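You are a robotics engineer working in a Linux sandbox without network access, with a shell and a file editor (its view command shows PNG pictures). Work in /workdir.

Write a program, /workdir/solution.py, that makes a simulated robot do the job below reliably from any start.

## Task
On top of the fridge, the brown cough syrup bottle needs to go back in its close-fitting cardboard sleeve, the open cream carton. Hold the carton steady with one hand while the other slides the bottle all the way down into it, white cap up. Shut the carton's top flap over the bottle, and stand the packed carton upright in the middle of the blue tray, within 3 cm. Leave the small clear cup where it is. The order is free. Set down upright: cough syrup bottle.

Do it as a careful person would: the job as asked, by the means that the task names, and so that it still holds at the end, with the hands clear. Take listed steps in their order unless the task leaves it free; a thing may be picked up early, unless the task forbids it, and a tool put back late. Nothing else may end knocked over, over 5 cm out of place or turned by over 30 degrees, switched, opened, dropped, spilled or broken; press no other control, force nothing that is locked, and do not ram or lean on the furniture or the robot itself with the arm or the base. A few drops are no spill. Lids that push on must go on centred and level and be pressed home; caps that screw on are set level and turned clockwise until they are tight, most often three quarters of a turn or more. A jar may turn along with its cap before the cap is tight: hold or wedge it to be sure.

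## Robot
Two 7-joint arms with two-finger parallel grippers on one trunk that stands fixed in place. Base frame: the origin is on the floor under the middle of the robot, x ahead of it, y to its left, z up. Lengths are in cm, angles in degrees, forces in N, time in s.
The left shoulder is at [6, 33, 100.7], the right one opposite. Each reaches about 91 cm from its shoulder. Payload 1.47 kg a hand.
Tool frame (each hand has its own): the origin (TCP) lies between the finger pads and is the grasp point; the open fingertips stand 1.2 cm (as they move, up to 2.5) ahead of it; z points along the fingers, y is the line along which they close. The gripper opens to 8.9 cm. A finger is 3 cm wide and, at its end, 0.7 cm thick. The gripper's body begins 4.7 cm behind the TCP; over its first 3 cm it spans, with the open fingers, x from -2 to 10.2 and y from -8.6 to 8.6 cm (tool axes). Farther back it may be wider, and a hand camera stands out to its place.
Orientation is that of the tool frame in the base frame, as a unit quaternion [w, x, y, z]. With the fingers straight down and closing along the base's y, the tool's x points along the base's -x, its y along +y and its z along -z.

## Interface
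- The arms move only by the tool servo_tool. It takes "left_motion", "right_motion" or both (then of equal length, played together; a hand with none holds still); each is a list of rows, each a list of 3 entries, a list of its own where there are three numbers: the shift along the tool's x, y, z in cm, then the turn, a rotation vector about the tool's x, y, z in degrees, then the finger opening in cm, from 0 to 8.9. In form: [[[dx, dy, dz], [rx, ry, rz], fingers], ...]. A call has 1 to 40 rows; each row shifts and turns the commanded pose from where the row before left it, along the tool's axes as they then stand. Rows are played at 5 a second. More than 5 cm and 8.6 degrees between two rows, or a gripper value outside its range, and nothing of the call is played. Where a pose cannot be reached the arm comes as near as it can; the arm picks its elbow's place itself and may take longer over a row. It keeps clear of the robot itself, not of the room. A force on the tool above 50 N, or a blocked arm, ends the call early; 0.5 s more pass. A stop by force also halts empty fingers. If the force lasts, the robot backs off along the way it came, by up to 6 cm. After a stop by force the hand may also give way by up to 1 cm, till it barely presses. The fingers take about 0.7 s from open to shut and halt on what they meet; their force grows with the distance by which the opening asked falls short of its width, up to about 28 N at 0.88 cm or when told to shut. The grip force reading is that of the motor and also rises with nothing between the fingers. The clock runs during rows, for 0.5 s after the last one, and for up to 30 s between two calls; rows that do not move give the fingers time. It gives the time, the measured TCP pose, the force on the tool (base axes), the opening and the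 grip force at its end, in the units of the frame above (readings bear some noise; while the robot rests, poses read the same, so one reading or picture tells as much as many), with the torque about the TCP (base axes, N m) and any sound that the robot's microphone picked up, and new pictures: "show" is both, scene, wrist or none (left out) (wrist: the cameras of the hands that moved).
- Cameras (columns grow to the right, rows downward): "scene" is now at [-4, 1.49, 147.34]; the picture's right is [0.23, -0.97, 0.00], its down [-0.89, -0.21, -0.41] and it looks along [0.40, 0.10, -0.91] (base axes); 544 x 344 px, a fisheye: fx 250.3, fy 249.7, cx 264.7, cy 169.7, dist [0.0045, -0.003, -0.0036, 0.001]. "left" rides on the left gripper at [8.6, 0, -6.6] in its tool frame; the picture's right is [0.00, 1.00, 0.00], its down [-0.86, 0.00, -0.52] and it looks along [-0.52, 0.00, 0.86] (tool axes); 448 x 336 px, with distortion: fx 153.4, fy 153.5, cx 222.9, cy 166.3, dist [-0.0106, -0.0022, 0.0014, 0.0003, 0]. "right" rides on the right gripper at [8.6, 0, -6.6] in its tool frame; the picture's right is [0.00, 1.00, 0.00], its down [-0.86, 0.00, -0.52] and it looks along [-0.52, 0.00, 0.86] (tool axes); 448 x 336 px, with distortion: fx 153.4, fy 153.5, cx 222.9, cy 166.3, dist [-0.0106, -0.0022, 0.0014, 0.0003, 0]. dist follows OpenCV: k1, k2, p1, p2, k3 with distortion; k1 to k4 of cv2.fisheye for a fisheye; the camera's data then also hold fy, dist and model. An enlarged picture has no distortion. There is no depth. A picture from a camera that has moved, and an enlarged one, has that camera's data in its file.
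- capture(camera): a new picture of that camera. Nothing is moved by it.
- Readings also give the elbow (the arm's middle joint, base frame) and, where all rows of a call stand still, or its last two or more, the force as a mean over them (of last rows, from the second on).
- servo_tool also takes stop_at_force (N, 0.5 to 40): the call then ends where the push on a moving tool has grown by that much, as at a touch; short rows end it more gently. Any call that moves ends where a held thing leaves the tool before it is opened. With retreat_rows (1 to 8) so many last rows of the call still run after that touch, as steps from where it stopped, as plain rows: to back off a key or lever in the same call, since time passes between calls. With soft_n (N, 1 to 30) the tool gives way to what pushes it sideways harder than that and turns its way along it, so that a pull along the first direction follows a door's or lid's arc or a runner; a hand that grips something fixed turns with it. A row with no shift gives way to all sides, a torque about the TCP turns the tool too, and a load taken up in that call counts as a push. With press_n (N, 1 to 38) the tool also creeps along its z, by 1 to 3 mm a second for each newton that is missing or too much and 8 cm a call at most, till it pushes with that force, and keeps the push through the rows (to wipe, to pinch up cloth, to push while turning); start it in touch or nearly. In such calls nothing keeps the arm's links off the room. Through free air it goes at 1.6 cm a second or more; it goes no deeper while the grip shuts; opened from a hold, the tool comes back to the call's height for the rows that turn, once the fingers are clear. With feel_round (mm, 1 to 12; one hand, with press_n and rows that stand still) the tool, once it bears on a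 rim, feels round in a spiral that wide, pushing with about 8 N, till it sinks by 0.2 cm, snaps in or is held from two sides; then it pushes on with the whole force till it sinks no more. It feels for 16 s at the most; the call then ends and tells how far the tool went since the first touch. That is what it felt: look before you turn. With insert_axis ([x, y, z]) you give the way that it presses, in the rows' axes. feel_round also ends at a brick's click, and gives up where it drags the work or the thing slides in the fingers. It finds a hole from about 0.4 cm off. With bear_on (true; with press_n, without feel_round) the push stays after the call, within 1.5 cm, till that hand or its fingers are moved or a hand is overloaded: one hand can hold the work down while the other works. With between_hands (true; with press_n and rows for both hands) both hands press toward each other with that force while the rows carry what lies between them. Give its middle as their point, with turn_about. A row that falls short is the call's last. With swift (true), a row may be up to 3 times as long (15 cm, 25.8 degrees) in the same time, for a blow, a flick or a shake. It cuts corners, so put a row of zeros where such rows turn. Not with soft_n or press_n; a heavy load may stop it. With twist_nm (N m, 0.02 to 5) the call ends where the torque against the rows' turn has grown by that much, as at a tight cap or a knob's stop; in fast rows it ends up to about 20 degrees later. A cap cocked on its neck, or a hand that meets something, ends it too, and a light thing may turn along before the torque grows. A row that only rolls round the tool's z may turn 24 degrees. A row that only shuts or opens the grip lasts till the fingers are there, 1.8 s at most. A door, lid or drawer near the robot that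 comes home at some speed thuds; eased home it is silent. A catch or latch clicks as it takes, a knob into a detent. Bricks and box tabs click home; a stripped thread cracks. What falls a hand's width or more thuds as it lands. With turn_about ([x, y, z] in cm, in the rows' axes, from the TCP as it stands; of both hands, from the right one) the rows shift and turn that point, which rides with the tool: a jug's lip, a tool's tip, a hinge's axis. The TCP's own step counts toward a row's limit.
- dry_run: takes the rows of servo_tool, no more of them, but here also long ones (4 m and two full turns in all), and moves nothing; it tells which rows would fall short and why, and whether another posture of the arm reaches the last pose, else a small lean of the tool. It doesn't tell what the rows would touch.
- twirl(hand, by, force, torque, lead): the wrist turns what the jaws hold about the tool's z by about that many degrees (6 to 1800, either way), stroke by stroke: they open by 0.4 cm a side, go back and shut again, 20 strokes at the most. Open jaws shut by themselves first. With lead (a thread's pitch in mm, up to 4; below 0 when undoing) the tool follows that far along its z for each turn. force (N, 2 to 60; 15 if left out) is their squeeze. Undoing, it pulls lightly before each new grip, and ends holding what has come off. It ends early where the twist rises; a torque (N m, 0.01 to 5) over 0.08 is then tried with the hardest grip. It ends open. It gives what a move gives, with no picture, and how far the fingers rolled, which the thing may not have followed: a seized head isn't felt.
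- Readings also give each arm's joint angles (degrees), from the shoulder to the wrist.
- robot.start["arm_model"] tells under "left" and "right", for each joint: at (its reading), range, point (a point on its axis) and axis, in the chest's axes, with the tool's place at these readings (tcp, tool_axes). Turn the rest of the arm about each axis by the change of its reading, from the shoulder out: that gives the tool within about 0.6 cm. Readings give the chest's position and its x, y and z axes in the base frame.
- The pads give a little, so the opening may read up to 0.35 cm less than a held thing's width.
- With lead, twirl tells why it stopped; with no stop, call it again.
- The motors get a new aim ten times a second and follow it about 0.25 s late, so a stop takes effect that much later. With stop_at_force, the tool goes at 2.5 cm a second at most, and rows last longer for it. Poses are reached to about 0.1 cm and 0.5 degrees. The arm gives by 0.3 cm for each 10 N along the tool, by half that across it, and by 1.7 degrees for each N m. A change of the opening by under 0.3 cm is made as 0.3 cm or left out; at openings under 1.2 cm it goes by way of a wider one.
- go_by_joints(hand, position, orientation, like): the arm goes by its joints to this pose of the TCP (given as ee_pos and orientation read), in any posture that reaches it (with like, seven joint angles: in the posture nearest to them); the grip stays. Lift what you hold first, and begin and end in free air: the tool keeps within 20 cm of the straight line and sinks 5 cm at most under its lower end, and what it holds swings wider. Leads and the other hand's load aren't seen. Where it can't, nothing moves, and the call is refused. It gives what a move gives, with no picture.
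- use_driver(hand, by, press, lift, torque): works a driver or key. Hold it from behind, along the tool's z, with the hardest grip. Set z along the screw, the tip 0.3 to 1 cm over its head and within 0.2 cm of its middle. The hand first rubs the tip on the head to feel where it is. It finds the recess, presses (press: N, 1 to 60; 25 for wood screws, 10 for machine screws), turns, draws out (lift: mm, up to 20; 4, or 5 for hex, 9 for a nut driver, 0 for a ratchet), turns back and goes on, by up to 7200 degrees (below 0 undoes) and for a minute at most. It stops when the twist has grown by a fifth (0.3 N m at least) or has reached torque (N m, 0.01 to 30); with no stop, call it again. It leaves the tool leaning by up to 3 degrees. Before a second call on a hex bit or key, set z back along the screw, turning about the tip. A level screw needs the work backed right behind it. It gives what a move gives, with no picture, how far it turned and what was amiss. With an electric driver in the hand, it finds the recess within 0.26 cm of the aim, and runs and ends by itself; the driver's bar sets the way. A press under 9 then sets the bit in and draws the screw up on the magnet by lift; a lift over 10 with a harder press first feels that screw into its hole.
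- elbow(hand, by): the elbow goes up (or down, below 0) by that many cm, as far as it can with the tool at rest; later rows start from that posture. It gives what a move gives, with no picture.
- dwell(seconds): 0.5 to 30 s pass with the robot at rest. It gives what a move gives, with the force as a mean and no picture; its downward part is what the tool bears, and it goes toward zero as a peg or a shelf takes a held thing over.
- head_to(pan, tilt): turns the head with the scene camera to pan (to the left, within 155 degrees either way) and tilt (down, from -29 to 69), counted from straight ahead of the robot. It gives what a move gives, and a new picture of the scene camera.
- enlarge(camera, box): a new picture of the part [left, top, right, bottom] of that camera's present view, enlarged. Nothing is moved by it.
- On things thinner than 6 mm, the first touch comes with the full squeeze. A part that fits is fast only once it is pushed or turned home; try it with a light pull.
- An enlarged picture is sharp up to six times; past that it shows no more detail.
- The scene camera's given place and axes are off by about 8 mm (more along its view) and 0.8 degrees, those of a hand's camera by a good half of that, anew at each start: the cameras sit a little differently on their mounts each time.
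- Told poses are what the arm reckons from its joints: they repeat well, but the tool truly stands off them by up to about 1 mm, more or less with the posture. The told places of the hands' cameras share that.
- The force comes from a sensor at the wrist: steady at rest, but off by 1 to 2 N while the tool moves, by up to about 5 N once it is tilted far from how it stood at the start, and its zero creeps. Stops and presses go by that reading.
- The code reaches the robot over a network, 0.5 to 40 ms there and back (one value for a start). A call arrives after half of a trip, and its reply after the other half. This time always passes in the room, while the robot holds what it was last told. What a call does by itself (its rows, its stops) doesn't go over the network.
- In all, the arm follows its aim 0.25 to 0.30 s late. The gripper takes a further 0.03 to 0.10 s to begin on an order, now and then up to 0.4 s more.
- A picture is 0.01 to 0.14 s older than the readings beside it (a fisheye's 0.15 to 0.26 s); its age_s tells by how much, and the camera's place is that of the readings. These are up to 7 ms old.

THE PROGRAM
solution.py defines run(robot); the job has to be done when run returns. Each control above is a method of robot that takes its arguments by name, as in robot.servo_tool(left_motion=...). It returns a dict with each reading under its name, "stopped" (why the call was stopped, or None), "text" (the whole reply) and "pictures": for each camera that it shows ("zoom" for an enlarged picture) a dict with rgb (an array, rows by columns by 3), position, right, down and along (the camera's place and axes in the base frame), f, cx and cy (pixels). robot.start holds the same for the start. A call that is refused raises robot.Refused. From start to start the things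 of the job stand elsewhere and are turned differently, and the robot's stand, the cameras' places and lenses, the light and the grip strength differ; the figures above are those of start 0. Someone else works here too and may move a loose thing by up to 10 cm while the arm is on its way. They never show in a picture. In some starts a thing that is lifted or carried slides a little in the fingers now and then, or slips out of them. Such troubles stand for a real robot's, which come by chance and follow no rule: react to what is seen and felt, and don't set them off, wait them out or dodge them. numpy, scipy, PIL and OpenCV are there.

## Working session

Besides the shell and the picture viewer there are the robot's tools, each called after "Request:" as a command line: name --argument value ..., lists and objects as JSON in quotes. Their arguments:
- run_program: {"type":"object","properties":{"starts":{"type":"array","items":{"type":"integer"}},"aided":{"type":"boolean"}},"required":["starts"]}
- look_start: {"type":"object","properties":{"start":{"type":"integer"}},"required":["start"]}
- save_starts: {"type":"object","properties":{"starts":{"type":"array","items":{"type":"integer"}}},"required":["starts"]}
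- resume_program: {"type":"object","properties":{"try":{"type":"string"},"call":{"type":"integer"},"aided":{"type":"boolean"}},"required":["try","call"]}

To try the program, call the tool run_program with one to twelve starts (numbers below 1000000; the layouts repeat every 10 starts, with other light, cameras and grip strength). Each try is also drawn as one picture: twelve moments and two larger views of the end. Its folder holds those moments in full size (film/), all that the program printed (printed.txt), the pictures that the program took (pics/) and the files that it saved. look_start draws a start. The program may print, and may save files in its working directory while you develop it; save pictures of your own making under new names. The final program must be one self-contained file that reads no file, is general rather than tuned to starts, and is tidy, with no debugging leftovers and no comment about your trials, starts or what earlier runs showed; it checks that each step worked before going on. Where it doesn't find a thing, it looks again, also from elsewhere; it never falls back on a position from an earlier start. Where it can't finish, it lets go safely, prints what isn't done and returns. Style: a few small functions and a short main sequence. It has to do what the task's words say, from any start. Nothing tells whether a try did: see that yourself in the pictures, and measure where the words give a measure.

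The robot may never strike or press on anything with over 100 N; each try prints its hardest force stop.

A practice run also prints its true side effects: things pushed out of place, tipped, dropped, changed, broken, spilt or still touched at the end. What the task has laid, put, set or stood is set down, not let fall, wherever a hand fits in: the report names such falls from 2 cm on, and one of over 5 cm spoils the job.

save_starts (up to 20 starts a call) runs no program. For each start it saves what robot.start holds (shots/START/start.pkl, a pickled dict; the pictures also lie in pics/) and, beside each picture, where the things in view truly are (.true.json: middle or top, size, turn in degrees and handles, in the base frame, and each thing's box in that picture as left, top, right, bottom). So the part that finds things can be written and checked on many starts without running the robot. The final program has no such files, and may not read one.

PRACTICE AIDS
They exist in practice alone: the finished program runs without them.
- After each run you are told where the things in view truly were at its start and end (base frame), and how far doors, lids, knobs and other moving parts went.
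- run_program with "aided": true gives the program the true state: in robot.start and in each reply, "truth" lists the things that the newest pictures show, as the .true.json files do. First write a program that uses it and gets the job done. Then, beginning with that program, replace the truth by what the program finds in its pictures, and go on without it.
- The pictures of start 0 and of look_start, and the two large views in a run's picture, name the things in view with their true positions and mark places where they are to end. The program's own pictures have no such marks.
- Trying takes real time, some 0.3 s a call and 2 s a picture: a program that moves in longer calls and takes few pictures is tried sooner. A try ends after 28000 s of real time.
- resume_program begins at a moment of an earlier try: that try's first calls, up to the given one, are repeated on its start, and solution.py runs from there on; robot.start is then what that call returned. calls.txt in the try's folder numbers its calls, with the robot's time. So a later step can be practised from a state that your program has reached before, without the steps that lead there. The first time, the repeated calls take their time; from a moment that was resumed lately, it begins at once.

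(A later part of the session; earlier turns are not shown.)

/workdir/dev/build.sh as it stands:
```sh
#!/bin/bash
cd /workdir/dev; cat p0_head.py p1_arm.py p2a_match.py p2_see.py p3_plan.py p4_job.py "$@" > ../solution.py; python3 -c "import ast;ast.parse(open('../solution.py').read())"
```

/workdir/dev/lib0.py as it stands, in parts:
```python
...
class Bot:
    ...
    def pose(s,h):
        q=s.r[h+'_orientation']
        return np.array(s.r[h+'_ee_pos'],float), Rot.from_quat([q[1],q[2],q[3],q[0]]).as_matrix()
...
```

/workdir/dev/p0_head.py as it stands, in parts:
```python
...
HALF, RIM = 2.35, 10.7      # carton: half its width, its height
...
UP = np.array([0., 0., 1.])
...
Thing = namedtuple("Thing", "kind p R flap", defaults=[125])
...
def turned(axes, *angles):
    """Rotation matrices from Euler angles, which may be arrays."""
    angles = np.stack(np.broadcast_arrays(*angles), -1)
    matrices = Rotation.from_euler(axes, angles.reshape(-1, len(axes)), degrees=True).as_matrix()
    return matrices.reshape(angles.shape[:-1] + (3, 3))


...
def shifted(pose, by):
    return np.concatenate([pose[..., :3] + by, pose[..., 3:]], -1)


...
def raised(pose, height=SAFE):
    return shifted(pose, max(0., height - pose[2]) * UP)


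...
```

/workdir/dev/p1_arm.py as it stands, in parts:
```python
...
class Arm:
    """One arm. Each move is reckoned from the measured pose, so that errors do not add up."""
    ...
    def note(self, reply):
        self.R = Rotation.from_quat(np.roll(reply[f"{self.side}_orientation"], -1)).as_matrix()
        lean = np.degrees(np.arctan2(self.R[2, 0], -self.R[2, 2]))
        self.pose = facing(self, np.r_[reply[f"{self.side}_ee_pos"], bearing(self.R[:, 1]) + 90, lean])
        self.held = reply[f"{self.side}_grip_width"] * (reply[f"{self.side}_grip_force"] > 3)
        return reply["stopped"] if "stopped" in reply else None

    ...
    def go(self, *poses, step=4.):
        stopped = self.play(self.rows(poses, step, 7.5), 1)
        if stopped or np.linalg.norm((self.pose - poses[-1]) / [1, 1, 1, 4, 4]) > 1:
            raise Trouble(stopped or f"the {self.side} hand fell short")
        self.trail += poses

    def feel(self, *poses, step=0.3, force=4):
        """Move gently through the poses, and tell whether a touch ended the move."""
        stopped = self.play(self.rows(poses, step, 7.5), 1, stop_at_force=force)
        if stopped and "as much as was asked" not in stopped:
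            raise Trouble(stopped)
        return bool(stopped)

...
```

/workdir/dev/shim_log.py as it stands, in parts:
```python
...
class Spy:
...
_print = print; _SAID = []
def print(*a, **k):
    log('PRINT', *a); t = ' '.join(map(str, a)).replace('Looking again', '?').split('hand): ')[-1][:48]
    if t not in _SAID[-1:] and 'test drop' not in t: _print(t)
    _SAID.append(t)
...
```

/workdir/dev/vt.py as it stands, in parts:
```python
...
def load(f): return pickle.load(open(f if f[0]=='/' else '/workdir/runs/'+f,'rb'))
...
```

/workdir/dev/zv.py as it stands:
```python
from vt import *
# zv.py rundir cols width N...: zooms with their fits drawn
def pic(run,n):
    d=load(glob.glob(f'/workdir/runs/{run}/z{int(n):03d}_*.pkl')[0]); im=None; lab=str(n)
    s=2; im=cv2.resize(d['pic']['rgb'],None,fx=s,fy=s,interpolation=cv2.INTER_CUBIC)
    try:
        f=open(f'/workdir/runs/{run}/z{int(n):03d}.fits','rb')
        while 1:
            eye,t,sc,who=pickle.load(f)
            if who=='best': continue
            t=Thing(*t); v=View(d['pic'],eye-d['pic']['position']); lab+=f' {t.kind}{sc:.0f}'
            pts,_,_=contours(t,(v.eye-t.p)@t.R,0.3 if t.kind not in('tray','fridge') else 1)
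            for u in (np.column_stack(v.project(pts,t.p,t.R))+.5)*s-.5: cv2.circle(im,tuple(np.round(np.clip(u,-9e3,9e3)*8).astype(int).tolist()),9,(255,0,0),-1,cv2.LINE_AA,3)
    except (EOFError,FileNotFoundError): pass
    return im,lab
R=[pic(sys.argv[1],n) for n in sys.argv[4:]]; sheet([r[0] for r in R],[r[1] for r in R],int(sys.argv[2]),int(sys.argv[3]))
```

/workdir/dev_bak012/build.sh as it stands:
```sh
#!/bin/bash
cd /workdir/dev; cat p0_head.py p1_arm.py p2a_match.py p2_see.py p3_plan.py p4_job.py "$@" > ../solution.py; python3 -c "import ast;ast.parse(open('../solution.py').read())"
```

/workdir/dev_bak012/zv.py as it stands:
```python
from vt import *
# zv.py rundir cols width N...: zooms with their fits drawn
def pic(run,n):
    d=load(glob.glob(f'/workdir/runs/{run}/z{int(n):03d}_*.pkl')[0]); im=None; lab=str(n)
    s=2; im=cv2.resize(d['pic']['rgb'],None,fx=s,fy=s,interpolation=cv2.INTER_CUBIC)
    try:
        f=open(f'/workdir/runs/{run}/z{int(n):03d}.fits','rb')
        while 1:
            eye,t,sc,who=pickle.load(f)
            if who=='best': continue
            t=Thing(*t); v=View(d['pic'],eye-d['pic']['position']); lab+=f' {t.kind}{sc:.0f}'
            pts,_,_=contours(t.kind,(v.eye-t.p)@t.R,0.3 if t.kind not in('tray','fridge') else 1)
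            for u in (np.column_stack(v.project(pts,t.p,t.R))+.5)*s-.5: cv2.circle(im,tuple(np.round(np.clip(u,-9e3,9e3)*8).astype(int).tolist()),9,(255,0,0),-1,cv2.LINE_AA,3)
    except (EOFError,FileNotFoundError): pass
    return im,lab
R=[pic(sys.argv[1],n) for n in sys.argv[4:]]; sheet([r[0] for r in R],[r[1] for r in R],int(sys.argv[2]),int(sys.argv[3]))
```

View /workdir/runs/013_start3/film.png

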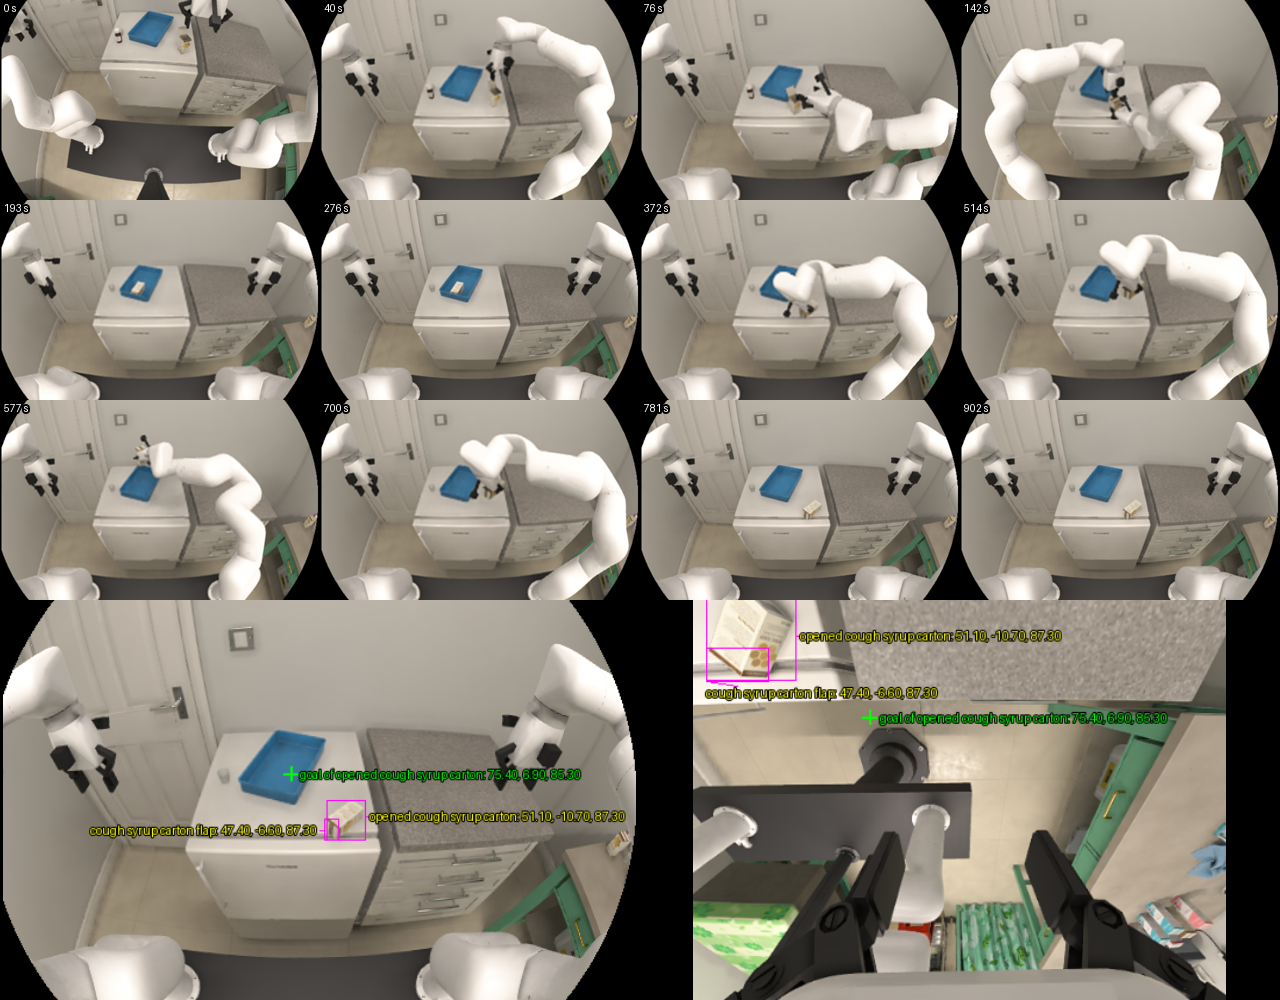

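```bash
cd /workdir/dev; sed -i "s/if who=='best': continue/if who in('best','hinged'): continue/" zv.py; python3 zv.py 013_start3 3 430 120 123 129 136 222 238; echo; grep -B12 -A8 'nothing to stand' ../runs/013_start1/log.txt | grep -v hinged | cut -c1-150; echo; grep -B16 -A12 'does not go in' ../runs/013_start2/log.txt | cut -c1-150
```

```text
#42 68s feel<approach l [48.49  5.43 99.03] h4 l-0.1 F[0.5, 0.1, -0.1] w7.6 g0.1 j[6, 7, 28, 105, -4, 69, 40]  
   z44 inspect open(48.5,5.4,-176) 19.7 
#45 72s feel<approach l [48.54  5.42 94.67] h4 l-0.1 F[-0.1, 0.4, -0.4] w7.6 g0.0 j[6, 9, 28, 110, -5, 62, 41]  
#46 74s grip<close_on l [48.54  5.42 94.7 ] h4 l-0.1 F[-0.2, 0.7, -0.2] w4.55 g15.0 j[6, 9, 28, 110, -5, 62, 41]  
#47 76s move<move l [48.5   5.45 99.59] h4 l-0.2 F[-0.4, 0.3, -0.3] w4.55 g15.1 j[6, 7, 28, 105, -3, 69, 40]  
#48 80s move<move l [48.01  3.42 99.54] h221 l-0.3 F[0.0, 0.2, -0.1] w4.55 g15.1 j[1, 9, 37, 103, -6, 69, -99]  
#49 81s move<move l [48.01  3.39 99.65] h221 l-0.3 F[0.2, 0.2, -0.4] w4.55 g15.6 j[1, 9, 37, 103, -6, 70, -99]  
#50 85s feel<set_down l [48.03  3.41 92.97] h221 l-0.3 F[-0.5, 0.2, -0.3] w4.55 g15.3 j[2, 13, 36, 110, -9, 60, -97]  
PRINT Looking again: nothing to stand the load on
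#51 90s let_go<park l [48.55  5.2  99.64] h-11 l-0.1 F[0.0, -0.2, -0.1] w4.16 g0.0 j[8, 7, 26, 104, -3, 69, 24] the held thing left the tool 
#52 92s let_go<park l [ 48.51   5.2  106.65] h-12 l0.0 F[-0.2, 0.5, -0.4] w4.16 g0.0 j[9, 6, 26, 94, -3, 81, 24]  
#53 95s park<clear_hands l [ 34.88  42.02 117.06] h-12 l0.0 F[0.0, 0.3, -0.3] w4.16 g0.1 j[-6, -30, -7, 111, -4, 99, -25]  
#54 96s grip<park l [ 34.96  42.02 117.07] h-12 l0.0 F[0.0, 0.4, -0.2] w7.56 g0.1 j[-6, -30, -7, 111, -4, 99, -25]  
#55 98s park<clear_hands l [ 34.96  42.02 117.06] h0 l0.1 F[-0.1, 0.4, -0.1] w7.56 g0.0 j[-9, -30, -5, 111, -2, 99, -14]  
   z57 survey fridge(63.7,1.1,0) 108.0 
   z57 find open(48.8,4.6,153) 15.1 
   z57 find open(81.7,-19.3,-90 LYING) 4.6 

   z135 at_mouth bottle(49.1,-2.5,0) 4.2 [49.07 -2.48 96.3 ]
#136 226s feel<slide_in l [ 49.    -2.5  107.94] h36 l-0.1 F[0.1, 0.0, -1.3] w2.83 g27.3 j[18, 18, 27, 78, -8, 86, 81]  
#137 229s feel<slide_in l [ 49.05  -2.58 106.59] h36 l-0.1 F[0.1, 0.3, 0.6] w2.83 g27.5 j[18, 18, 27, 79, -8, 85, 81] TOUCH 
#138 230s slide_in<fill l [ 49.    -2.56 109.11] h36 l-0.1 F[0.0, -0.1, -1.3] w2.83 g27.8 j[19, 18, 27, 75, -8, 88, 81]  
#139 232s feel<slide_in l [ 49.17  -2.47 107.8 ] h36 l-0.3 F[0.0, -0.1, -1.2] w2.83 g27.2 j[19, 19, 27, 76, -8, 87, 81]  
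   z141 at_mouth bottle(49.2,-2.4,0) 4.8 [49.19 -2.4  96.32]
#142 234s feel<slide_in l [ 49.19  -2.5  107.94] h36 l-0.3 F[0.1, 0.2, -1.4] w2.83 g27.6 j[19, 19, 27, 76, -8, 87, 81]  
#143 236s feel<slide_in l [ 49.16  -2.42 106.55] h36 l-0.1 F[-0.3, 0.4, 0.2] w2.83 g27.7 j[18, 18, 27, 80, -8, 84, 80] TOUCH 
#144 237s slide_in<fill l [ 49.2   -2.39 109.21] h36 l-0.1 F[0.1, -0.2, -1.8] w2.83 g27.9 j[19, 19, 26, 74, -8, 89, 81]  
#145 239s feel<slide_in l [ 49.1   -2.6  107.73] h36 l-0.5 F[0.1, -0.2, -1.4] w2.83 g27.8 j[19, 18, 26, 77, -8, 86, 81]  
   z147 at_mouth bottle(49.1,-2.6,0) 3.8 [49.13 -2.56 96.21]
#148 241s feel<slide_in l [ 48.79  -2.64 108.  ] h36 l-0.1 F[0.0, 0.3, -1.6] w2.83 g27.8 j[19, 18, 26, 77, -8, 87, 81]  
   z150 at_mouth bottle(48.8,-2.6,0) 3.8 [48.77 -2.58 96.53]
#151 243s feel<slide_in l [ 48.87  -2.73 107.97] h36 l-0.1 F[0.2, -0.1, -1.3] w2.83 g27.9 j[19, 18, 26, 77, -8, 87, 81]  
#152 245s feel<slide_in l [ 48.92  -2.69 106.59] h36 l-0.1 F[-0.2, 0.2, 0.2] w2.83 g28.1 j[19, 18, 26, 80, -8, 84, 81] TOUCH 
#153 246s slide_in<fill l [ 48.9   -2.64 109.16] h36 l-0.1 F[-0.2, 0.0, -1.2] w2.83 g27.8 j[20, 19, 26, 74, -8, 89, 81]  
PRINT Looking again: the bottle does not go in
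#154 252s let_go<park l [ 56.59  18.95 101.09] h-24 l0.0 F[0.0, -0.1, -1.4] w2.83 g27.7 j[6, 9, 10, 98, -2, 72, -7]  
#155 256s feel<set_down l [56.61 18.92 96.29] h-24 l0.0 F[0.1, -0.1, 0.3] w2.83 g27.9 j[6, 11, 10, 104, -2, 65, -7] TOUCH 
#156 258s grip<let_go l [56.61 18.93 96.29] h-24 l0.0 F[-0.2, -0.2, 0.1] w7.59 g0.1 j[6, 11, 10, 104, -2, 65, -7]  
#157 259s let_go<park l [ 56.57  18.99 103.28] h-24 l-0.2 F[0.0, 0.3, 0.1] w7.59 g0.1 j[6, 9, 10, 95, -2, 76, -7]  
#158 262s park<clear_hands l [ 35.13  42.04 116.95] h-24 l0.1 F[-0.1, 0.2, 0.2] w7.59 g0.1 j[-5, -30, -8, 111, -4, 99, -36]  
#159 263s grip<park l [ 35.12  42.06 116.97] h-24 l0.0 F[0.1, -0.1, 0.1] w7.59 g0.1 j[-5, -30, -8, 111, -4, 99, -36]  
#160 264s park<clear_hands l [ 34.98  42.   116.94] h0 l-0.0 F[0.4, 0.1, 0.2] w7.59 g0.0 j[-9, -30, -6, 111, -3, 99, -14]  
#161 266s grip<let_go r [47.55 -3.56 88.98] h36 l69.8 F[0.5, 0.0, 0.4] w7.64 g0.1 j[54, 28, -22, 154, -5, -71, 10]  
#162 267s let_go<park r [42.29 -7.49 91.41] h36 l69.8 F[0.4, 0.0, 0.3] w7.64 g0.0 j[55, 17, -23, 168, -5, -74, 7]  
#163 271s park<clear_hands r [ 34.96 -41.93 117.07] h36 l-0.0 F[0.3, -0.2, 0.3] w7.64 g0.1 j[16, -33, -20, 110, -11, 100, -40]  
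#164 272s grip<park r [ 34.99 -41.92 117.03] h36 l-0.0 F[0.4, -0.3, 0.5] w7.64 g0.1 j[16, -33, -20, 110, -11, 100, -40]  
#165 273s park<clear_hands r [ 35.02 -42.03 117.01] h-0 l0.1 F[0.2, -0.1, 0.5] w7.64 g0.1 j[-9, -30, -5, 111, -3, 99, -14]  
--
#200 329s feel<slide_in l [ 49.05  -2.4  107.6 ] h36 l-0.4 F[0.3, 0.2, -1.1] w2.83 g28.0 j[19, 18, 26, 78, -8, 86, 81]  
   z202 at_mouth bottle(48.9,-2.5,0) 4.6 [48.88 -2.49 96.11]
#203 330s feel<slide_in l [ 49.33  -2.24 108.06] h36 l-0.4 F[0.0, -0.1, -1.0] w2.83 g28.1 j[19, 19, 26, 76, -8, 87, 80]  
   z205 at_mouth bottle(49.1,-2.3,0) 4.7 [49.13 -2.34 96.64]
#206 332s feel<slide_in l [ 49.28  -2.19 107.88] h36 l-0.3 F[0.0, 0.0, -1.2] w2.83 g27.9 j[18, 18, 26, 77, -8, 87, 80]  
#207 334s feel<slide_in l [ 49.24  -2.21 106.65] h36 l-0.1 F[-0.1, 0.3, -1.3] w2.83 g28.2 j[18, 18, 26, 80, -8, 84, 80] TOUCH 
#208 336s slide_in<fill l [ 49.27  -2.16 108.97] h36 l-0.2 F[0.3, -0.3, -1.3] w2.83 g27.7 j[19, 18, 26, 75, -8, 88, 80]  
#209 338s feel<slide_in l [ 49.05  -2.45 107.56] h36 l0.1 F[0.0, 0.0, -1.1] w2.83 g27.7 j[19, 18, 26, 78, -8, 86, 81]  
   z211 at_mouth bottle(49.0,-2.4,0) 4.0 [48.99 -2.41 96.03]
#212 339s feel<slide_in l [ 48.83  -2.59 108.05] h36 l-0.1 F[0.3, 0.1, -1.4] w2.83 g28.0 j[19, 18, 26, 77, -8, 86, 81]  
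   z214 at_mouth bottle(48.7,-2.7,0) 4.6 [48.68 -2.73 96.61]
#215 341s feel<slide_in l [ 48.99  -2.39 107.95] h36 l-0.1 F[0.3, 0.0, -1.2] w2.83 g28.1 j[19, 18, 26, 78, -8, 86, 81]  
   z217 at_mouth bottle(48.8,-2.5,0) 4.2 [48.81 -2.51 96.51]
#218 343s feel<slide_in l [ 48.99  -2.39 107.94] h36 l-0.1 F[0.2, 0.1, -1.2] w2.83 g28.2 j[19, 18, 26, 78, -8, 86, 81]  
#219 345s feel<slide_in l [ 49.01  -2.4  106.57] h36 l-0.1 F[0.4, 0.3, 0.6] w2.83 g27.2 j[19, 17, 26, 80, -7, 84, 81] TOUCH 
#220 346s slide_in<fill l [ 49.    -2.47 109.06] h36 l0.1 F[0.2, 0.1, -1.4] w2.83 g27.5 j[20, 19, 26, 74, -8, 89, 81]  
PRINT Looking again: the bottle does not go in
#221 352s let_go<park l [ 56.68  19.01 101.14] h-23 l0.4 F[0.1, -0.5, -0.7] w2.83 g28.0 j[7, 9, 10, 99, -2, 72, -6]  
#222 356s feel<set_down l [56.78 18.99 96.31] h-23 l0.4 F[-0.1, 0.0, 0.4] w2.83 g27.7 j[7, 11, 10, 104, -2, 64, -6] TOUCH 
#223 357s grip<let_go l [56.77 18.99 96.3 ] h-23 l0.4 F[0.2, 0.3, 0.4] w7.59 g0.1 j[7, 11, 10, 104, -2, 64, -6]  
#224 359s let_go<park l [ 56.61  19.01 103.38] h-23 l0.4 F[-0.1, 0.0, 0.0] w7.59 g0.0 j[7, 9, 10, 96, -2, 75, -6]  
#225 362s park<clear_hands l [ 34.97  42.1  116.79] h-23 l0.4 F[0.4, -0.1, 0.3] w7.59 g0.1 j[-4, -30, -8, 111, -4, 98, -35]  
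#226 363s grip<park l [ 35.01  42.07 116.79] h-23 l0.4 F[0.2, 0.2, 0.0] w7.59 g0.0 j[-4, -30, -8, 111, -4, 98, -35]  
#227 364s park<clear_hands l [ 35.04  41.98 116.97] h0 l-0.0 F[0.0, 0.3, 0.4] w7.59 g0.0 j[-10, -30, -5, 111, -2, 99, -14]  
#228 366s grip<let_go r [47.52 -3.53 89.  ] h37 l70.0 F[0.4, -0.1, 0.3] w7.64 g0.1 j[60, 30, -29, 154, -8, -72, 15]  
#229 367s let_go<park r [42.33 -7.56 91.38] h37 l70.0 F[0.1, -0.1, 0.1] w7.64 g0.0 j[62, 19, -31, 167, -8, -75, 10]  
#230 371s park<clear_hands r [ 34.93 -41.98 117.02] h37 l0.2 F[0.1, -0.2, 0.3] w7.64 g0.1 j[15, -33, -20, 111, -11, 100, -41]  
#231 372s grip<park r [ 34.96 -41.97 116.99] h37 l0.2 F[0.1, -0.1, 0.4] w7.64 g0.0 j[15, -33, -20, 111, -11, 100, -41]  
#232 373s park<clear_hands r [ 35.   -41.96 116.95] h-0 l0.1 F[0.3, -0.1, 0.4] w7.64 g0.1 j[-9, -30, -6, 111, -3, 99, -14]  
```

View /workdir/pics/m.png

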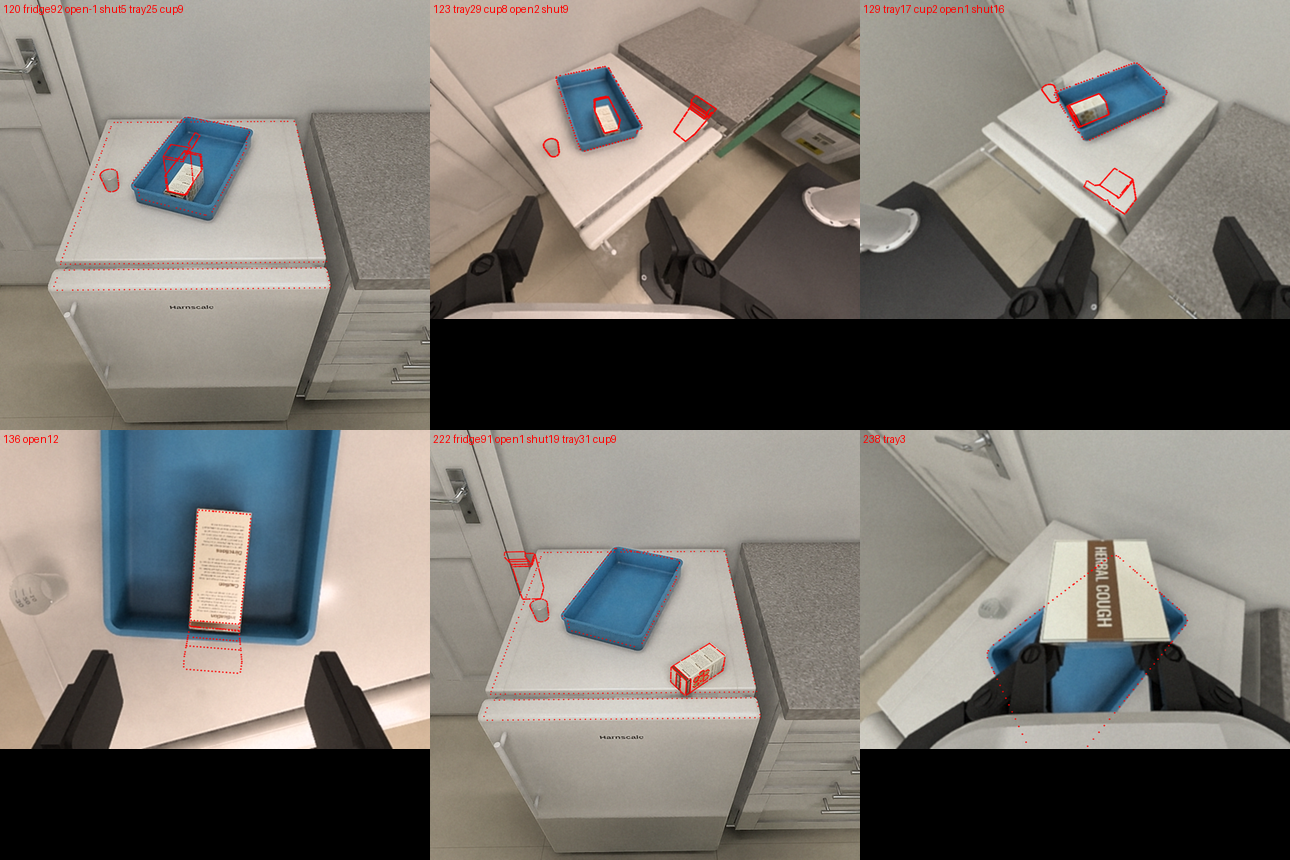

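```bash
cd /workdir/dev; grep -E 'at_mouth|slide_in.*TOUCH|close_on|does not go' ../runs/013_start2/log.txt | cut -c1-110 | head -60; python3 - <<'E'
from vt import *
d=load(glob.glob('/workdir/runs/013_start2/z141_*.pkl')[0]); print(d['truth'])
E
```

```text
#27 47s grip<close_on l [62.35  7.94 90.98] h-35 l0.1 F[-0.5, -0.4, 0.4] w3.64 g27.6 j[13, 32, 15, 84, -9, 66,
#51 86s grip<close_on l [62.71  5.15 91.06] h-36 l-0.1 F[0.1, 0.4, 0.4] w3.72 g28.0 j[14, 36, 16, 78, -10, 68,
#71 121s grip<close_on l [62.69  5.2  90.98] h-35 l0.2 F[0.1, 0.1, 0.0] w3.69 g27.8 j[15, 35, 16, 78, -10, 67,
#94 158s grip<close_on r [ 40.61 -19.8   94.6 ] h-68 l0.0 F[0.2, 0.0, 0.5] w4.6 g15.1 j[-14, -21, 33, 138, 13,
#117 201s grip<close_on r [47.58 -3.55 88.98] h36 l69.8 F[0.1, 0.0, 0.4] w4.6 g10.2 j[55, 28, -22, 154, -5, -7
   z119 at_mouth open(49.0,-2.5,36) 19.0 [48.98 -2.41 84.85]
#130 215s grip<close_on l [56.59 18.99 96.31] h-24 l-0.3 F[0.2, -0.1, 0.4] w2.83 g28.0 j[4, 11, 12, 104, -3, 6
   z135 at_mouth bottle(49.1,-2.5,0) 4.2 [49.07 -2.48 96.3 ]
#137 229s feel<slide_in l [ 49.05  -2.58 106.59] h36 l-0.1 F[0.1, 0.3, 0.6] w2.83 g27.5 j[18, 18, 27, 79, -8, 
   z141 at_mouth bottle(49.2,-2.4,0) 4.8 [49.19 -2.4  96.32]
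#143 236s feel<slide_in l [ 49.16  -2.42 106.55] h36 l-0.1 F[-0.3, 0.4, 0.2] w2.83 g27.7 j[18, 18, 27, 80, -8,
   z147 at_mouth bottle(49.1,-2.6,0) 3.8 [49.13 -2.56 96.21]
   z150 at_mouth bottle(48.8,-2.6,0) 3.8 [48.77 -2.58 96.53]
#152 245s feel<slide_in l [ 48.92  -2.69 106.59] h36 l-0.1 F[-0.2, 0.2, 0.2] w2.83 g28.1 j[19, 18, 26, 80, -8,
PRINT Looking again: the bottle does not go in
#178 297s grip<close_on r [47.52 -3.53 89.  ] h37 l70.0 F[0.3, 0.0, 0.4] w4.6 g11.5 j[60, 30, -29, 154, -8, -7
   z180 at_mouth open(49.0,-2.4,37) 19.6 [49.   -2.45 84.87]
#191 312s grip<close_on l [56.73 18.98 96.31] h-23 l0.5 F[0.1, 0.1, 0.5] w2.83 g28.5 j[5, 11, 11, 105, -2, 64,
   z196 at_mouth bottle(48.9,-2.5,0) 4.8 [48.87 -2.46 96.15]
#198 326s feel<slide_in l [ 49.14  -2.42 106.48] h36 l-0.0 F[0.1, 0.5, -1.1] w2.83 g28.1 j[18, 18, 26, 79, -8,
   z202 at_mouth bottle(48.9,-2.5,0) 4.6 [48.88 -2.49 96.11]
   z205 at_mouth bottle(49.1,-2.3,0) 4.7 [49.13 -2.34 96.64]
#207 334s feel<slide_in l [ 49.24  -2.21 106.65] h36 l-0.1 F[-0.1, 0.3, -1.3] w2.83 g28.2 j[18, 18, 26, 80, -8
   z211 at_mouth bottle(49.0,-2.4,0) 4.0 [48.99 -2.41 96.03]
   z214 at_mouth bottle(48.7,-2.7,0) 4.6 [48.68 -2.73 96.61]
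   z217 at_mouth bottle(48.8,-2.5,0) 4.2 [48.81 -2.51 96.51]
#219 345s feel<slide_in l [ 49.01  -2.4  106.57] h36 l-0.1 F[0.4, 0.3, 0.6] w2.83 g27.2 j[19, 17, 26, 80, -7, 
PRINT Looking again: the bottle does not go in
#245 396s grip<close_on r [47.48 -3.48 88.96] h38 l70.3 F[0.2, -0.2, 0.3] w4.6 g10.0 j[67, 33, -36, 153, -9, -
   z247 at_mouth open(49.0,-2.3,37) 21.4 [49.   -2.32 84.83]
#258 411s grip<close_on l [56.83 18.94 96.35] h-23 l-0.3 F[-0.1, -0.1, 1.4] w2.83 g28.0 j[4, 12, 12, 103, -2, 
   z263 at_mouth bottle(48.9,-2.3,0) 4.3 [48.94 -2.28 96.07]
#265 431s feel<slide_in l [49.05 -2.28 98.14] h37 l0.1 F[0.0, 0.4, -0.5] w2.83 g27.8 j[17, 18, 26, 93, -9, 71,
#295 481s grip<close_on r [48.94 -2.27 92.4 ] h39 l34.9 F[0.3, 0.1, 0.6] w4.81 g26.7 j[17, -1, 20, 141, 15, 5,
[{'name': 'cough syrup bottle', 'centre': [49.2, -2.4, 101.3], 'size': [3.8, 3.8, 9.6], 'yaw': -91.0, 'tilt': 0, 'foot_top_z': [96.5, 106.1]}, {'name': 'opened cough syrup carton', 'centre': [49.0, -2.5, 90.4], 'size': [4.7, 4.7, 10.7], 'yaw': -54.0, 'tilt': 0, 'foot_top_z': [85.0, 95.7]}, {'name': 'opened cough syrup carton', 'top': [49.0, -2.4, 85.3], 'size': [4.2, 4.2], 'yaw': -54.0}, {'name': 'cough syrup carton flap', 'centre': [52.1, -0.2, 97.6], 'handles': [[53.1, 0.6, 99.6]], 'moves': 'turns', 'axis': [-0.59, 0.81, 0.0], 'pivot': [50.9, -1.1, 95.8], 'now': 125.4, 'shut_open': [0.0, 170.0]}, {'name': 'blue stock tray', 'top': [74.4, -16.8, 85.3], 'size': [17.0, 28.0], 'yaw': -87.0}, {'name': 'lid', 'centre': [49.2, -2.4, 105.7], 'size': [2.9, 2.9, 1.5], 'yaw': -91.0, 'tilt': 0, 'foot_top_z': [105.0, 106.5]}, {'name': 'dosing cup', 'centre': [50.0, 7.4, 87.1], 'size': [4.1, 4.0, 4.2], 'yaw': -180.0, 'tilt': 0, 'foot_top_z': [85.0, 89.2]}, {'name': 'blue stock tray', 'centre': [74.4, -16.8, 87.5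], 'size': [19.0, 30.0, 5.0], 'yaw': -87.0, 'tilt': 0, 'foot_top_z': [85.0, 90.0]}]
```

```bash
cd /workdir/dev; cat > t18.py <<'E'
from vt import *
# at_mouth fits against the truth
def fits(run,n):
    out=[]; f=open(f'{run}/z{n:03d}.fits','rb')
    try:
        while 1: out.append(pickle.load(f))
    except EOFError: return out
for run in sorted(glob.glob('/workdir/runs/'+sys.argv[1])):
    print(run[-11:])
    for f in sorted(glob.glob(run+'/z*.fits')):
        n=int(f[-8:-5]); F=fits(run,n)
        if F[0][3]!='at_mouth': continue
        d=load(glob.glob(f'{run}/z{n:03d}_*.pkl')[0]); t=Thing(*F[0][1]); T={x['name'][:8]:x for x in d['truth'] if 'centre' in x and 'flap' not in x['name']}
        c=T['opened c']; R=turned('Z',c['yaw']+90)
        if t.kind=='open': m=t.p+RIM*t.R[:,2]; print('  ',n,'mouth err',(m-[*c['centre'][:2],95.7])@R,'tilt',c['tilt'],round(F[0][2],1))
        elif 'cough sy' in T: b=T['cough sy']; tb=np.r_[b['centre'][:2],b['foot_top_z'][0]]; print('  ',n,'  foot err',(t.p-tb)@R,'true rel',((tb-[*c['centre'][:2],95.7])@R),'tilt',b['tilt'],round(F[0][2],1))
E
python3 t18.py '013_start*'; grep -c 'slide_in.*TOUCH' ../runs/01[123]_start*/log.txt | tr '\n' ' ' | sed 's/..\/runs\///g; s/\/log.txt//g'
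```

```text
/013_start0
   51 mouth err [ 0.05  0.01 -0.18] tilt 0 20.2
   99 mouth err [-0.06 -0.14 -0.09] tilt 0 19.2
   155 mouth err [-0.01 -0.07 -0.17] tilt 0 22.0
   195 mouth err [ 0.02 -0.14 -0.19] tilt 0 19.4
   235 mouth err [-0.   -0.03 -0.08] tilt 0 18.8
   275 mouth err [ 0.03 -0.   -0.15] tilt 0 19.9
   315 mouth err [ 0.03 -0.08 -0.01] tilt 0 22.0
   355 mouth err [ 0.01 -0.08 -0.11] tilt 0 19.3
   395 mouth err [-0.06 -0.04 -0.04] tilt 0 19.7
   435 mouth err [ 0.05 -0.07 -0.14] tilt 0 21.1
   475 mouth err [ 0.05 -0.06 -0.11] tilt 0 21.5
   515 mouth err [ 0.02 -0.09 -0.11] tilt 0 22.1
   555 mouth err [-0.01 -0.06 -0.09] tilt 0 24.5
   595 mouth err [-0.01 -0.06 -0.1 ] tilt 0 23.3
/013_start1
   93 mouth err [ 0.04 -0.08 -0.03] tilt 0 21.3
   129 mouth err [ 0.09 -0.05 -0.23] tilt 0 19.0
   145   foot err [ 0.1  -0.05 -0.09] true rel [ 0.08 -0.06  0.8 ] tilt 1 5.0
/013_start2
   119 mouth err [-0.05 -0.09 -0.15] tilt 0 19.0
   135   foot err [-0.09  0.09 -0.2 ] true rel [ 0.1 -0.2  0.8] tilt 0 4.2
   141   foot err [-0.01  0.01 -0.18] true rel [ 0.22 -0.04  0.8 ] tilt 0 4.8
   147   foot err [ 0.05  0.02 -0.19] true rel [ 0.02 -0.14  0.7 ] tilt 1 3.8
   150   foot err [-0.1   0.09 -0.17] true rel [-0.14 -0.02  1.  ] tilt 0 3.8
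   180 mouth err [-0.04  0.01 -0.13] tilt 0 19.6
   196   foot err [ 0.06  0.13 -0.15] true rel [-0.2 -0.1  0.6] tilt 1 4.8
   202   foot err [-0.08  0.08 -0.19] true rel [-0.06 -0.08  0.6 ] tilt 1 4.6
   205   foot err [-0.02  0.09 -0.06] true rel [ 0.16 -0.12  1.  ] tilt 1 4.7
   211   foot err [ 0.04  0.08 -0.17] true rel [-0.06 -0.08  0.5 ] tilt 1 4.0
   214   foot err [-0.11  0.05 -0.09] true rel [-0.34 -0.12  1.  ] tilt 1 4.6
   217   foot err [-0.08  0.04 -0.09] true rel [-0.14 -0.02  0.9 ] tilt 1 4.2
   247 mouth err [-0.02  0.02 -0.17] tilt 0 21.4
   263   foot err [ 0.05 -0.01 -0.23] true rel [-0.08  0.06  0.6 ] tilt 0 4.3
/013_start3
   57 mouth err [ 0.02 -0.12 -0.15] tilt 0 22.7
   73   foot err [ 0.02 -0.06 -0.1 ] true rel [-0.03 -0.22  0.9 ] tilt 1 6.7
   76   foot err [-0.04 -0.09 -0.16] true rel [-0.02  0.14  0.9 ] tilt 1 5.7
/013_start4
   114 mouth err [ 0.11  0.06 -0.09] tilt 0 23.5
   130   foot err [-0.08  0.01 -0.12] true rel [ 0.07 -0.08  0.8 ] tilt 0 6.0
/013_start5
   51 mouth err [-0.06 -0.02 -0.19] tilt 0 18.3
   86 mouth err [-0.08 -0.01 -0.1 ] tilt 0 19.9
   169 mouth err [ 0.02  0.01 -0.16] tilt 0 18.5
   185   foot err [ 0.    0.05 -0.25] true rel [-0.12 -0.08  0.8 ] tilt 0 5.7
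/013_start6
   51 mouth err [ 0.04  0.04 -0.18] tilt 0 17.9
   87 mouth err [ 0.13  0.07 -0.18] tilt 0 19.5
   170 mouth err [ 0.08  0.04 -0.21] tilt 0 21.1
   186   foot err [ 0.06  0.1  -0.25] true rel [-0.01  0.14  0.9 ] tilt 0 4.4
   189   foot err [ 0.15  0.15 -0.17] true rel [ 0.01 -0.14  1.  ] tilt 0 5.1
/013_start7
   75 mouth err [-0.01  0.04 -0.14] tilt 0 22.4
   111 mouth err [-0.01  0.03 -0.08] tilt 0 20.8
   147 mouth err [-0.06  0.03 -0.15] tilt 0 22.2
   163   foot err [-0.04 -0.08 -0.24] true rel [0.  0.  0.9] tilt 0 4.8
/013_start8
   51 mouth err [ 0.02  0.   -0.05] tilt 0 21.9
   110 mouth err [-0.08 -0.03 -0.03] tilt 0 20.9
   126   foot err [ 0.05  0.09 -0.11] true rel [-0.15 -0.14  0.9 ] tilt 1 4.3
/013_start9
   95 mouth err [ 0.1   0.11 -0.13] tilt 0 23.2
   131 mouth err [ 0.16  0.13 -0.18] tilt 0 21.0
   147   foot err [ 0.15  0.15 -0.15] true rel [0.06 0.08 0.8 ] tilt 0 5.1
011_start22:1 011_start23:1 012_start24:0 012_start25:1 012_start26:0 012_start27:1 012_start28:1 012_start29:1 012_start30:1 012_start31:1 012_start32:1 012_start33:1 012_start34:1 012_start35:1 013_start0:0 013_start1:1 013_start2:7 013_start3:1 013_start4:1 013_start5:1 013_start6:1 013_start7:1 013_start8:1 013_start9:1 
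```

```bash
cd /workdir/dev; cat > e5.py <<'E'


def run(robot):
    robot = Spy(robot); arm = Arm(robot, 'left'); arm.fingers = 0
    R = turned('Z', 36.); base = arm.pose.copy(); base[2] = 107.6; base[3:] = 36, 0
    for force in (4, 8):
        for axis in (1, 0):
            out = []
            for d in (-0.45, -0.3, -0.15, 0, 0.15, 0.3, 0.45, 0.6):
                p = shifted(base, d * R[:, axis]); arm.go(p, step=1); arm.feel(p)
                rel = (arm.pose[:3] - base[:3]) @ R
                t = arm.feel(shifted(p, -2.6 * UP), force=force)
                out.append(f"{rel[axis]:.2f}:{'X%.1f' % (arm.pose[2]-106) if t else 'in'}")
                arm.go(raised(arm.pose, 107.6), step=1)
            _print(force, 'uv'[axis], *out)
E
./build.sh shim_log.py e5.py; sed -n '134,138p' ../runs/013_start2/calls.txt | cut -c1-150
```

```text
134 224.8 s capture
135 224.8 s enlarge
136 226.5 s servo_tool
137 228.6 s servo_tool
138 229.9 s servo_tool
```

Request:
resume_program --try "013_start2" --call 136 --aided true

```text
start 2: the program ran to its end; ended at 388 s after 128 calls; force stops 0; side effects: carton c is still touched; cough bottle/cap is still touched; picture: runs/014_start2/film.png
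truly, at the start (base frame, cm): cough syrup bottle middle [62.3, 7.9, 89.8], turned -168.0 degrees; opened cough syrup carton middle [40.6, -19.8, 90.3], turned -159.0 degrees; opened cough syrup carton top [40.6, -19.8, 85.3], turned -159.0 degrees; cough syrup carton flap middle [42.0, -23.3, 97.6], turned to 125.0 degrees (shut 0.0, open 170.0); blue stock tray top [74.4, -16.8, 85.3], turned -87.0 degrees; lid middle [62.3, 7.9, 94.2], turned -168.0 degrees; dosing cup middle [50.0, 7.4, 87.1], turned -180.0 degrees
truly, at the end (base frame, cm): cough syrup bottle middle [49.5, -2.1, 101.0], turned -91.0 degrees; opened cough syrup carton middle [49.0, -2.5, 90.4], turned -54.0 degrees; opened cough syrup carton top [49.0, -2.5, 85.3], turned -54.0 degrees; cough syrup carton flap middle [52.2, -0.2, 97.6], turned to 127.0 degrees (shut 0.0, open 170.0); blue stock tray top [74.4, -16.8, 85.3], turned -87.0 degrees; lid middle [49.5, -2.1, 105.4], turned -91.0 degrees; dosing cup middle [50.0, 7.4, 87.1], turned -180.0 degrees; blue stock tray middle [74.4, -16.8, 87.5], turned -87.0 degrees
truly, parts that move: cough syrup carton flap turns from 0 (shut) to 170 (open) degrees: 125 at the start, 125 to 127 on the way, 127 at the end
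4 v -0.51:X0.9 -0.34:X0.7 -0.13:X0.6 0.00:X0.6 0.12:in 0.29:X0.6 0.44:X0.7 0.60:X0.8
4 u -0.46:X0.7 -0.27:X0.6 -0.09:in 0.07:in 0.15:in 0.35:X0.6 0.45:X0.7 0.60:X0.9
8 v -0.48:X0.8 -0.21:X0.7 -0.12:in -0.07:in 0.14:in 0.22:X0.6 0.50:X0.6 0.58:X0.7
8 u -0.47:X0.6 -0.32:X0.6 -0.10:in -0.04:in 0.21:in 0.27:X0.6 0.43:X0.7 0.57:X0.8
```

```bash
cd /workdir/dev; cat > e5.py <<'E'


def run(robot):
    raw = robot; arm = Arm(robot, 'left'); arm.fingers = 0
    R = turned('Z', 36.); base = arm.pose.copy(); base[2] = 107.6; base[3:] = 36, 0
    for d in ((0, -.3), (.4, 0), (-.4, .3), (.3, .5), (-.6, 0), (0.2, -.6)):
        p = shifted(base, R @ [*d, 0]); arm.go(p, step=1); arm.feel(p)
        t = arm.feel(shifted(p, -2.6 * UP)); z = arm.pose[2]; t0 = raw.dwell(seconds=.5)['clock']
        r = raw.servo_tool(left_motion=[[[0, 0, 0], [0, 0, 0], 0]] * 2, press_n=5, feel_round=8); arm.note(r)
        _print(d, t, z, '->', ((arm.pose[:3] - base[:3]) @ R).round(2), round(r['clock'] - t0, 1), r['left_force'], r['right_force'], r['left_grip_width'], r['stopped'], {k: v for k, v in r.items() if 'feel' in k or 'felt' in k or k == 'heard'})
        if d == (0, -.3): _print(r['text'][:500])
        arm.go(raised(arm.pose, 107.6), step=.6)
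E
./build.sh shim_log.py e5.py
```

```text
(no output)
```

Request:
resume_program --try "013_start2" --call 136 --aided true

```text
start 2: the program ran to its end; ended at 365 s after 36 calls; force stops 0; side effects: carton c is still touched; cough bottle/cap is still touched; picture: runs/015_start2/film.png
truly, at the start (base frame, cm): cough syrup bottle middle [62.3, 7.9, 89.8], turned -168.0 degrees; opened cough syrup carton middle [40.6, -19.8, 90.3], turned -159.0 degrees; opened cough syrup carton top [40.6, -19.8, 85.3], turned -159.0 degrees; cough syrup carton flap middle [42.0, -23.3, 97.6], turned to 125.0 degrees (shut 0.0, open 170.0); blue stock tray top [74.4, -16.8, 85.3], turned -87.0 degrees; lid middle [62.3, 7.9, 94.2], turned -168.0 degrees; dosing cup middle [50.0, 7.4, 87.1], turned -180.0 degrees
truly, at the end (base frame, cm): cough syrup bottle middle [50.4, -2.7, 100.9], turned -90.0 degrees; opened cough syrup carton middle [49.2, -2.4, 90.5], turned -54.0 degrees; opened cough syrup carton top [49.0, -2.5, 85.4], turned -54.0 degrees; cough syrup carton flap middle [52.6, 0.1, 97.5], turned to 126.8 degrees (shut 0.0, open 170.0); blue stock tray top [74.4, -16.8, 85.3], turned -87.0 degrees; lid middle [50.3, -2.8, 105.3], turned -90.0 degrees; dosing cup middle [50.0, 7.4, 87.1], turned -180.0 degrees; blue stock tray middle [74.4, -16.8, 87.5], turned -87.0 degrees
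truly, parts that move: cough syrup carton flap turns from 0 (shut) to 170 (open) degrees: 125 at the start, 125 to 126.8 on the way, 126.8 at the end
(0, -0.3) True 106.85 -> [-0.16  0.18 -8.74] 19.8 [0.2, 0.3, -1.4] [0.2, -0.1, 1.3] 2.83 None {}
clock: 250.8
left_ee_pos: [48.78, -2.47, 98.86]
left_orientation: [0.004, 0.95, 0.311, 0.003]
left_force: [0.2, 0.3, -1.4]
left_mean force: [-0.18, 0.69, 1.63]
left_torque: [-0.05, 0.04, 0.01]
left_grip_width: 2.83
left_grip_force: 28.4
left_joint angles: [17.6, 16.8, 25.7, 94.0, -7.8, 70.4, 81.1]
left_elbow: [17.72, 26.9, 127.41]
right_ee_pos: [47.56, -3.55, 89.01]
right_orientation: [-0.178, 0.779, 0.256, 0.544]
right_force: [0.2, -0.1, 1.3]
right_mean force: [0.37, -0.74, 0.8]
right_torque: [
(0.4, 0) True 106.74 -> [ 0.18  0.18 -8.86] 11.9 [0.2, -0.2, -1.0] [0.3, 0.1, 0.5] 2.83 None {}
(-0.4, 0.3) True 106.64 -> [ 0.01  0.09 -8.96] 12.8 [0.6, 0.4, -1.1] [0.0, -0.4, 0.8] 2.83 None {}
(0.3, 0.5) True 106.73 -> [ 0.03  0.15 -8.88] 17.7 [0.7, -0.3, -1.5] [-0.2, 0.2, 1.2] 2.83 None {}
(-0.6, 0) True 106.8 -> [-0.4  -0.07 -8.79] 12.6 [0.1, 0.1, -1.1] [0.4, -0.1, 1.6] 2.83 None {}
(0.2, -0.6) True 106.98 -> [ 0.76 -0.77 -1.07] 17.1 [-4.6, 2.4, 4.3] [4.2, 0.7, 1.9] 2.83 None {}
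```

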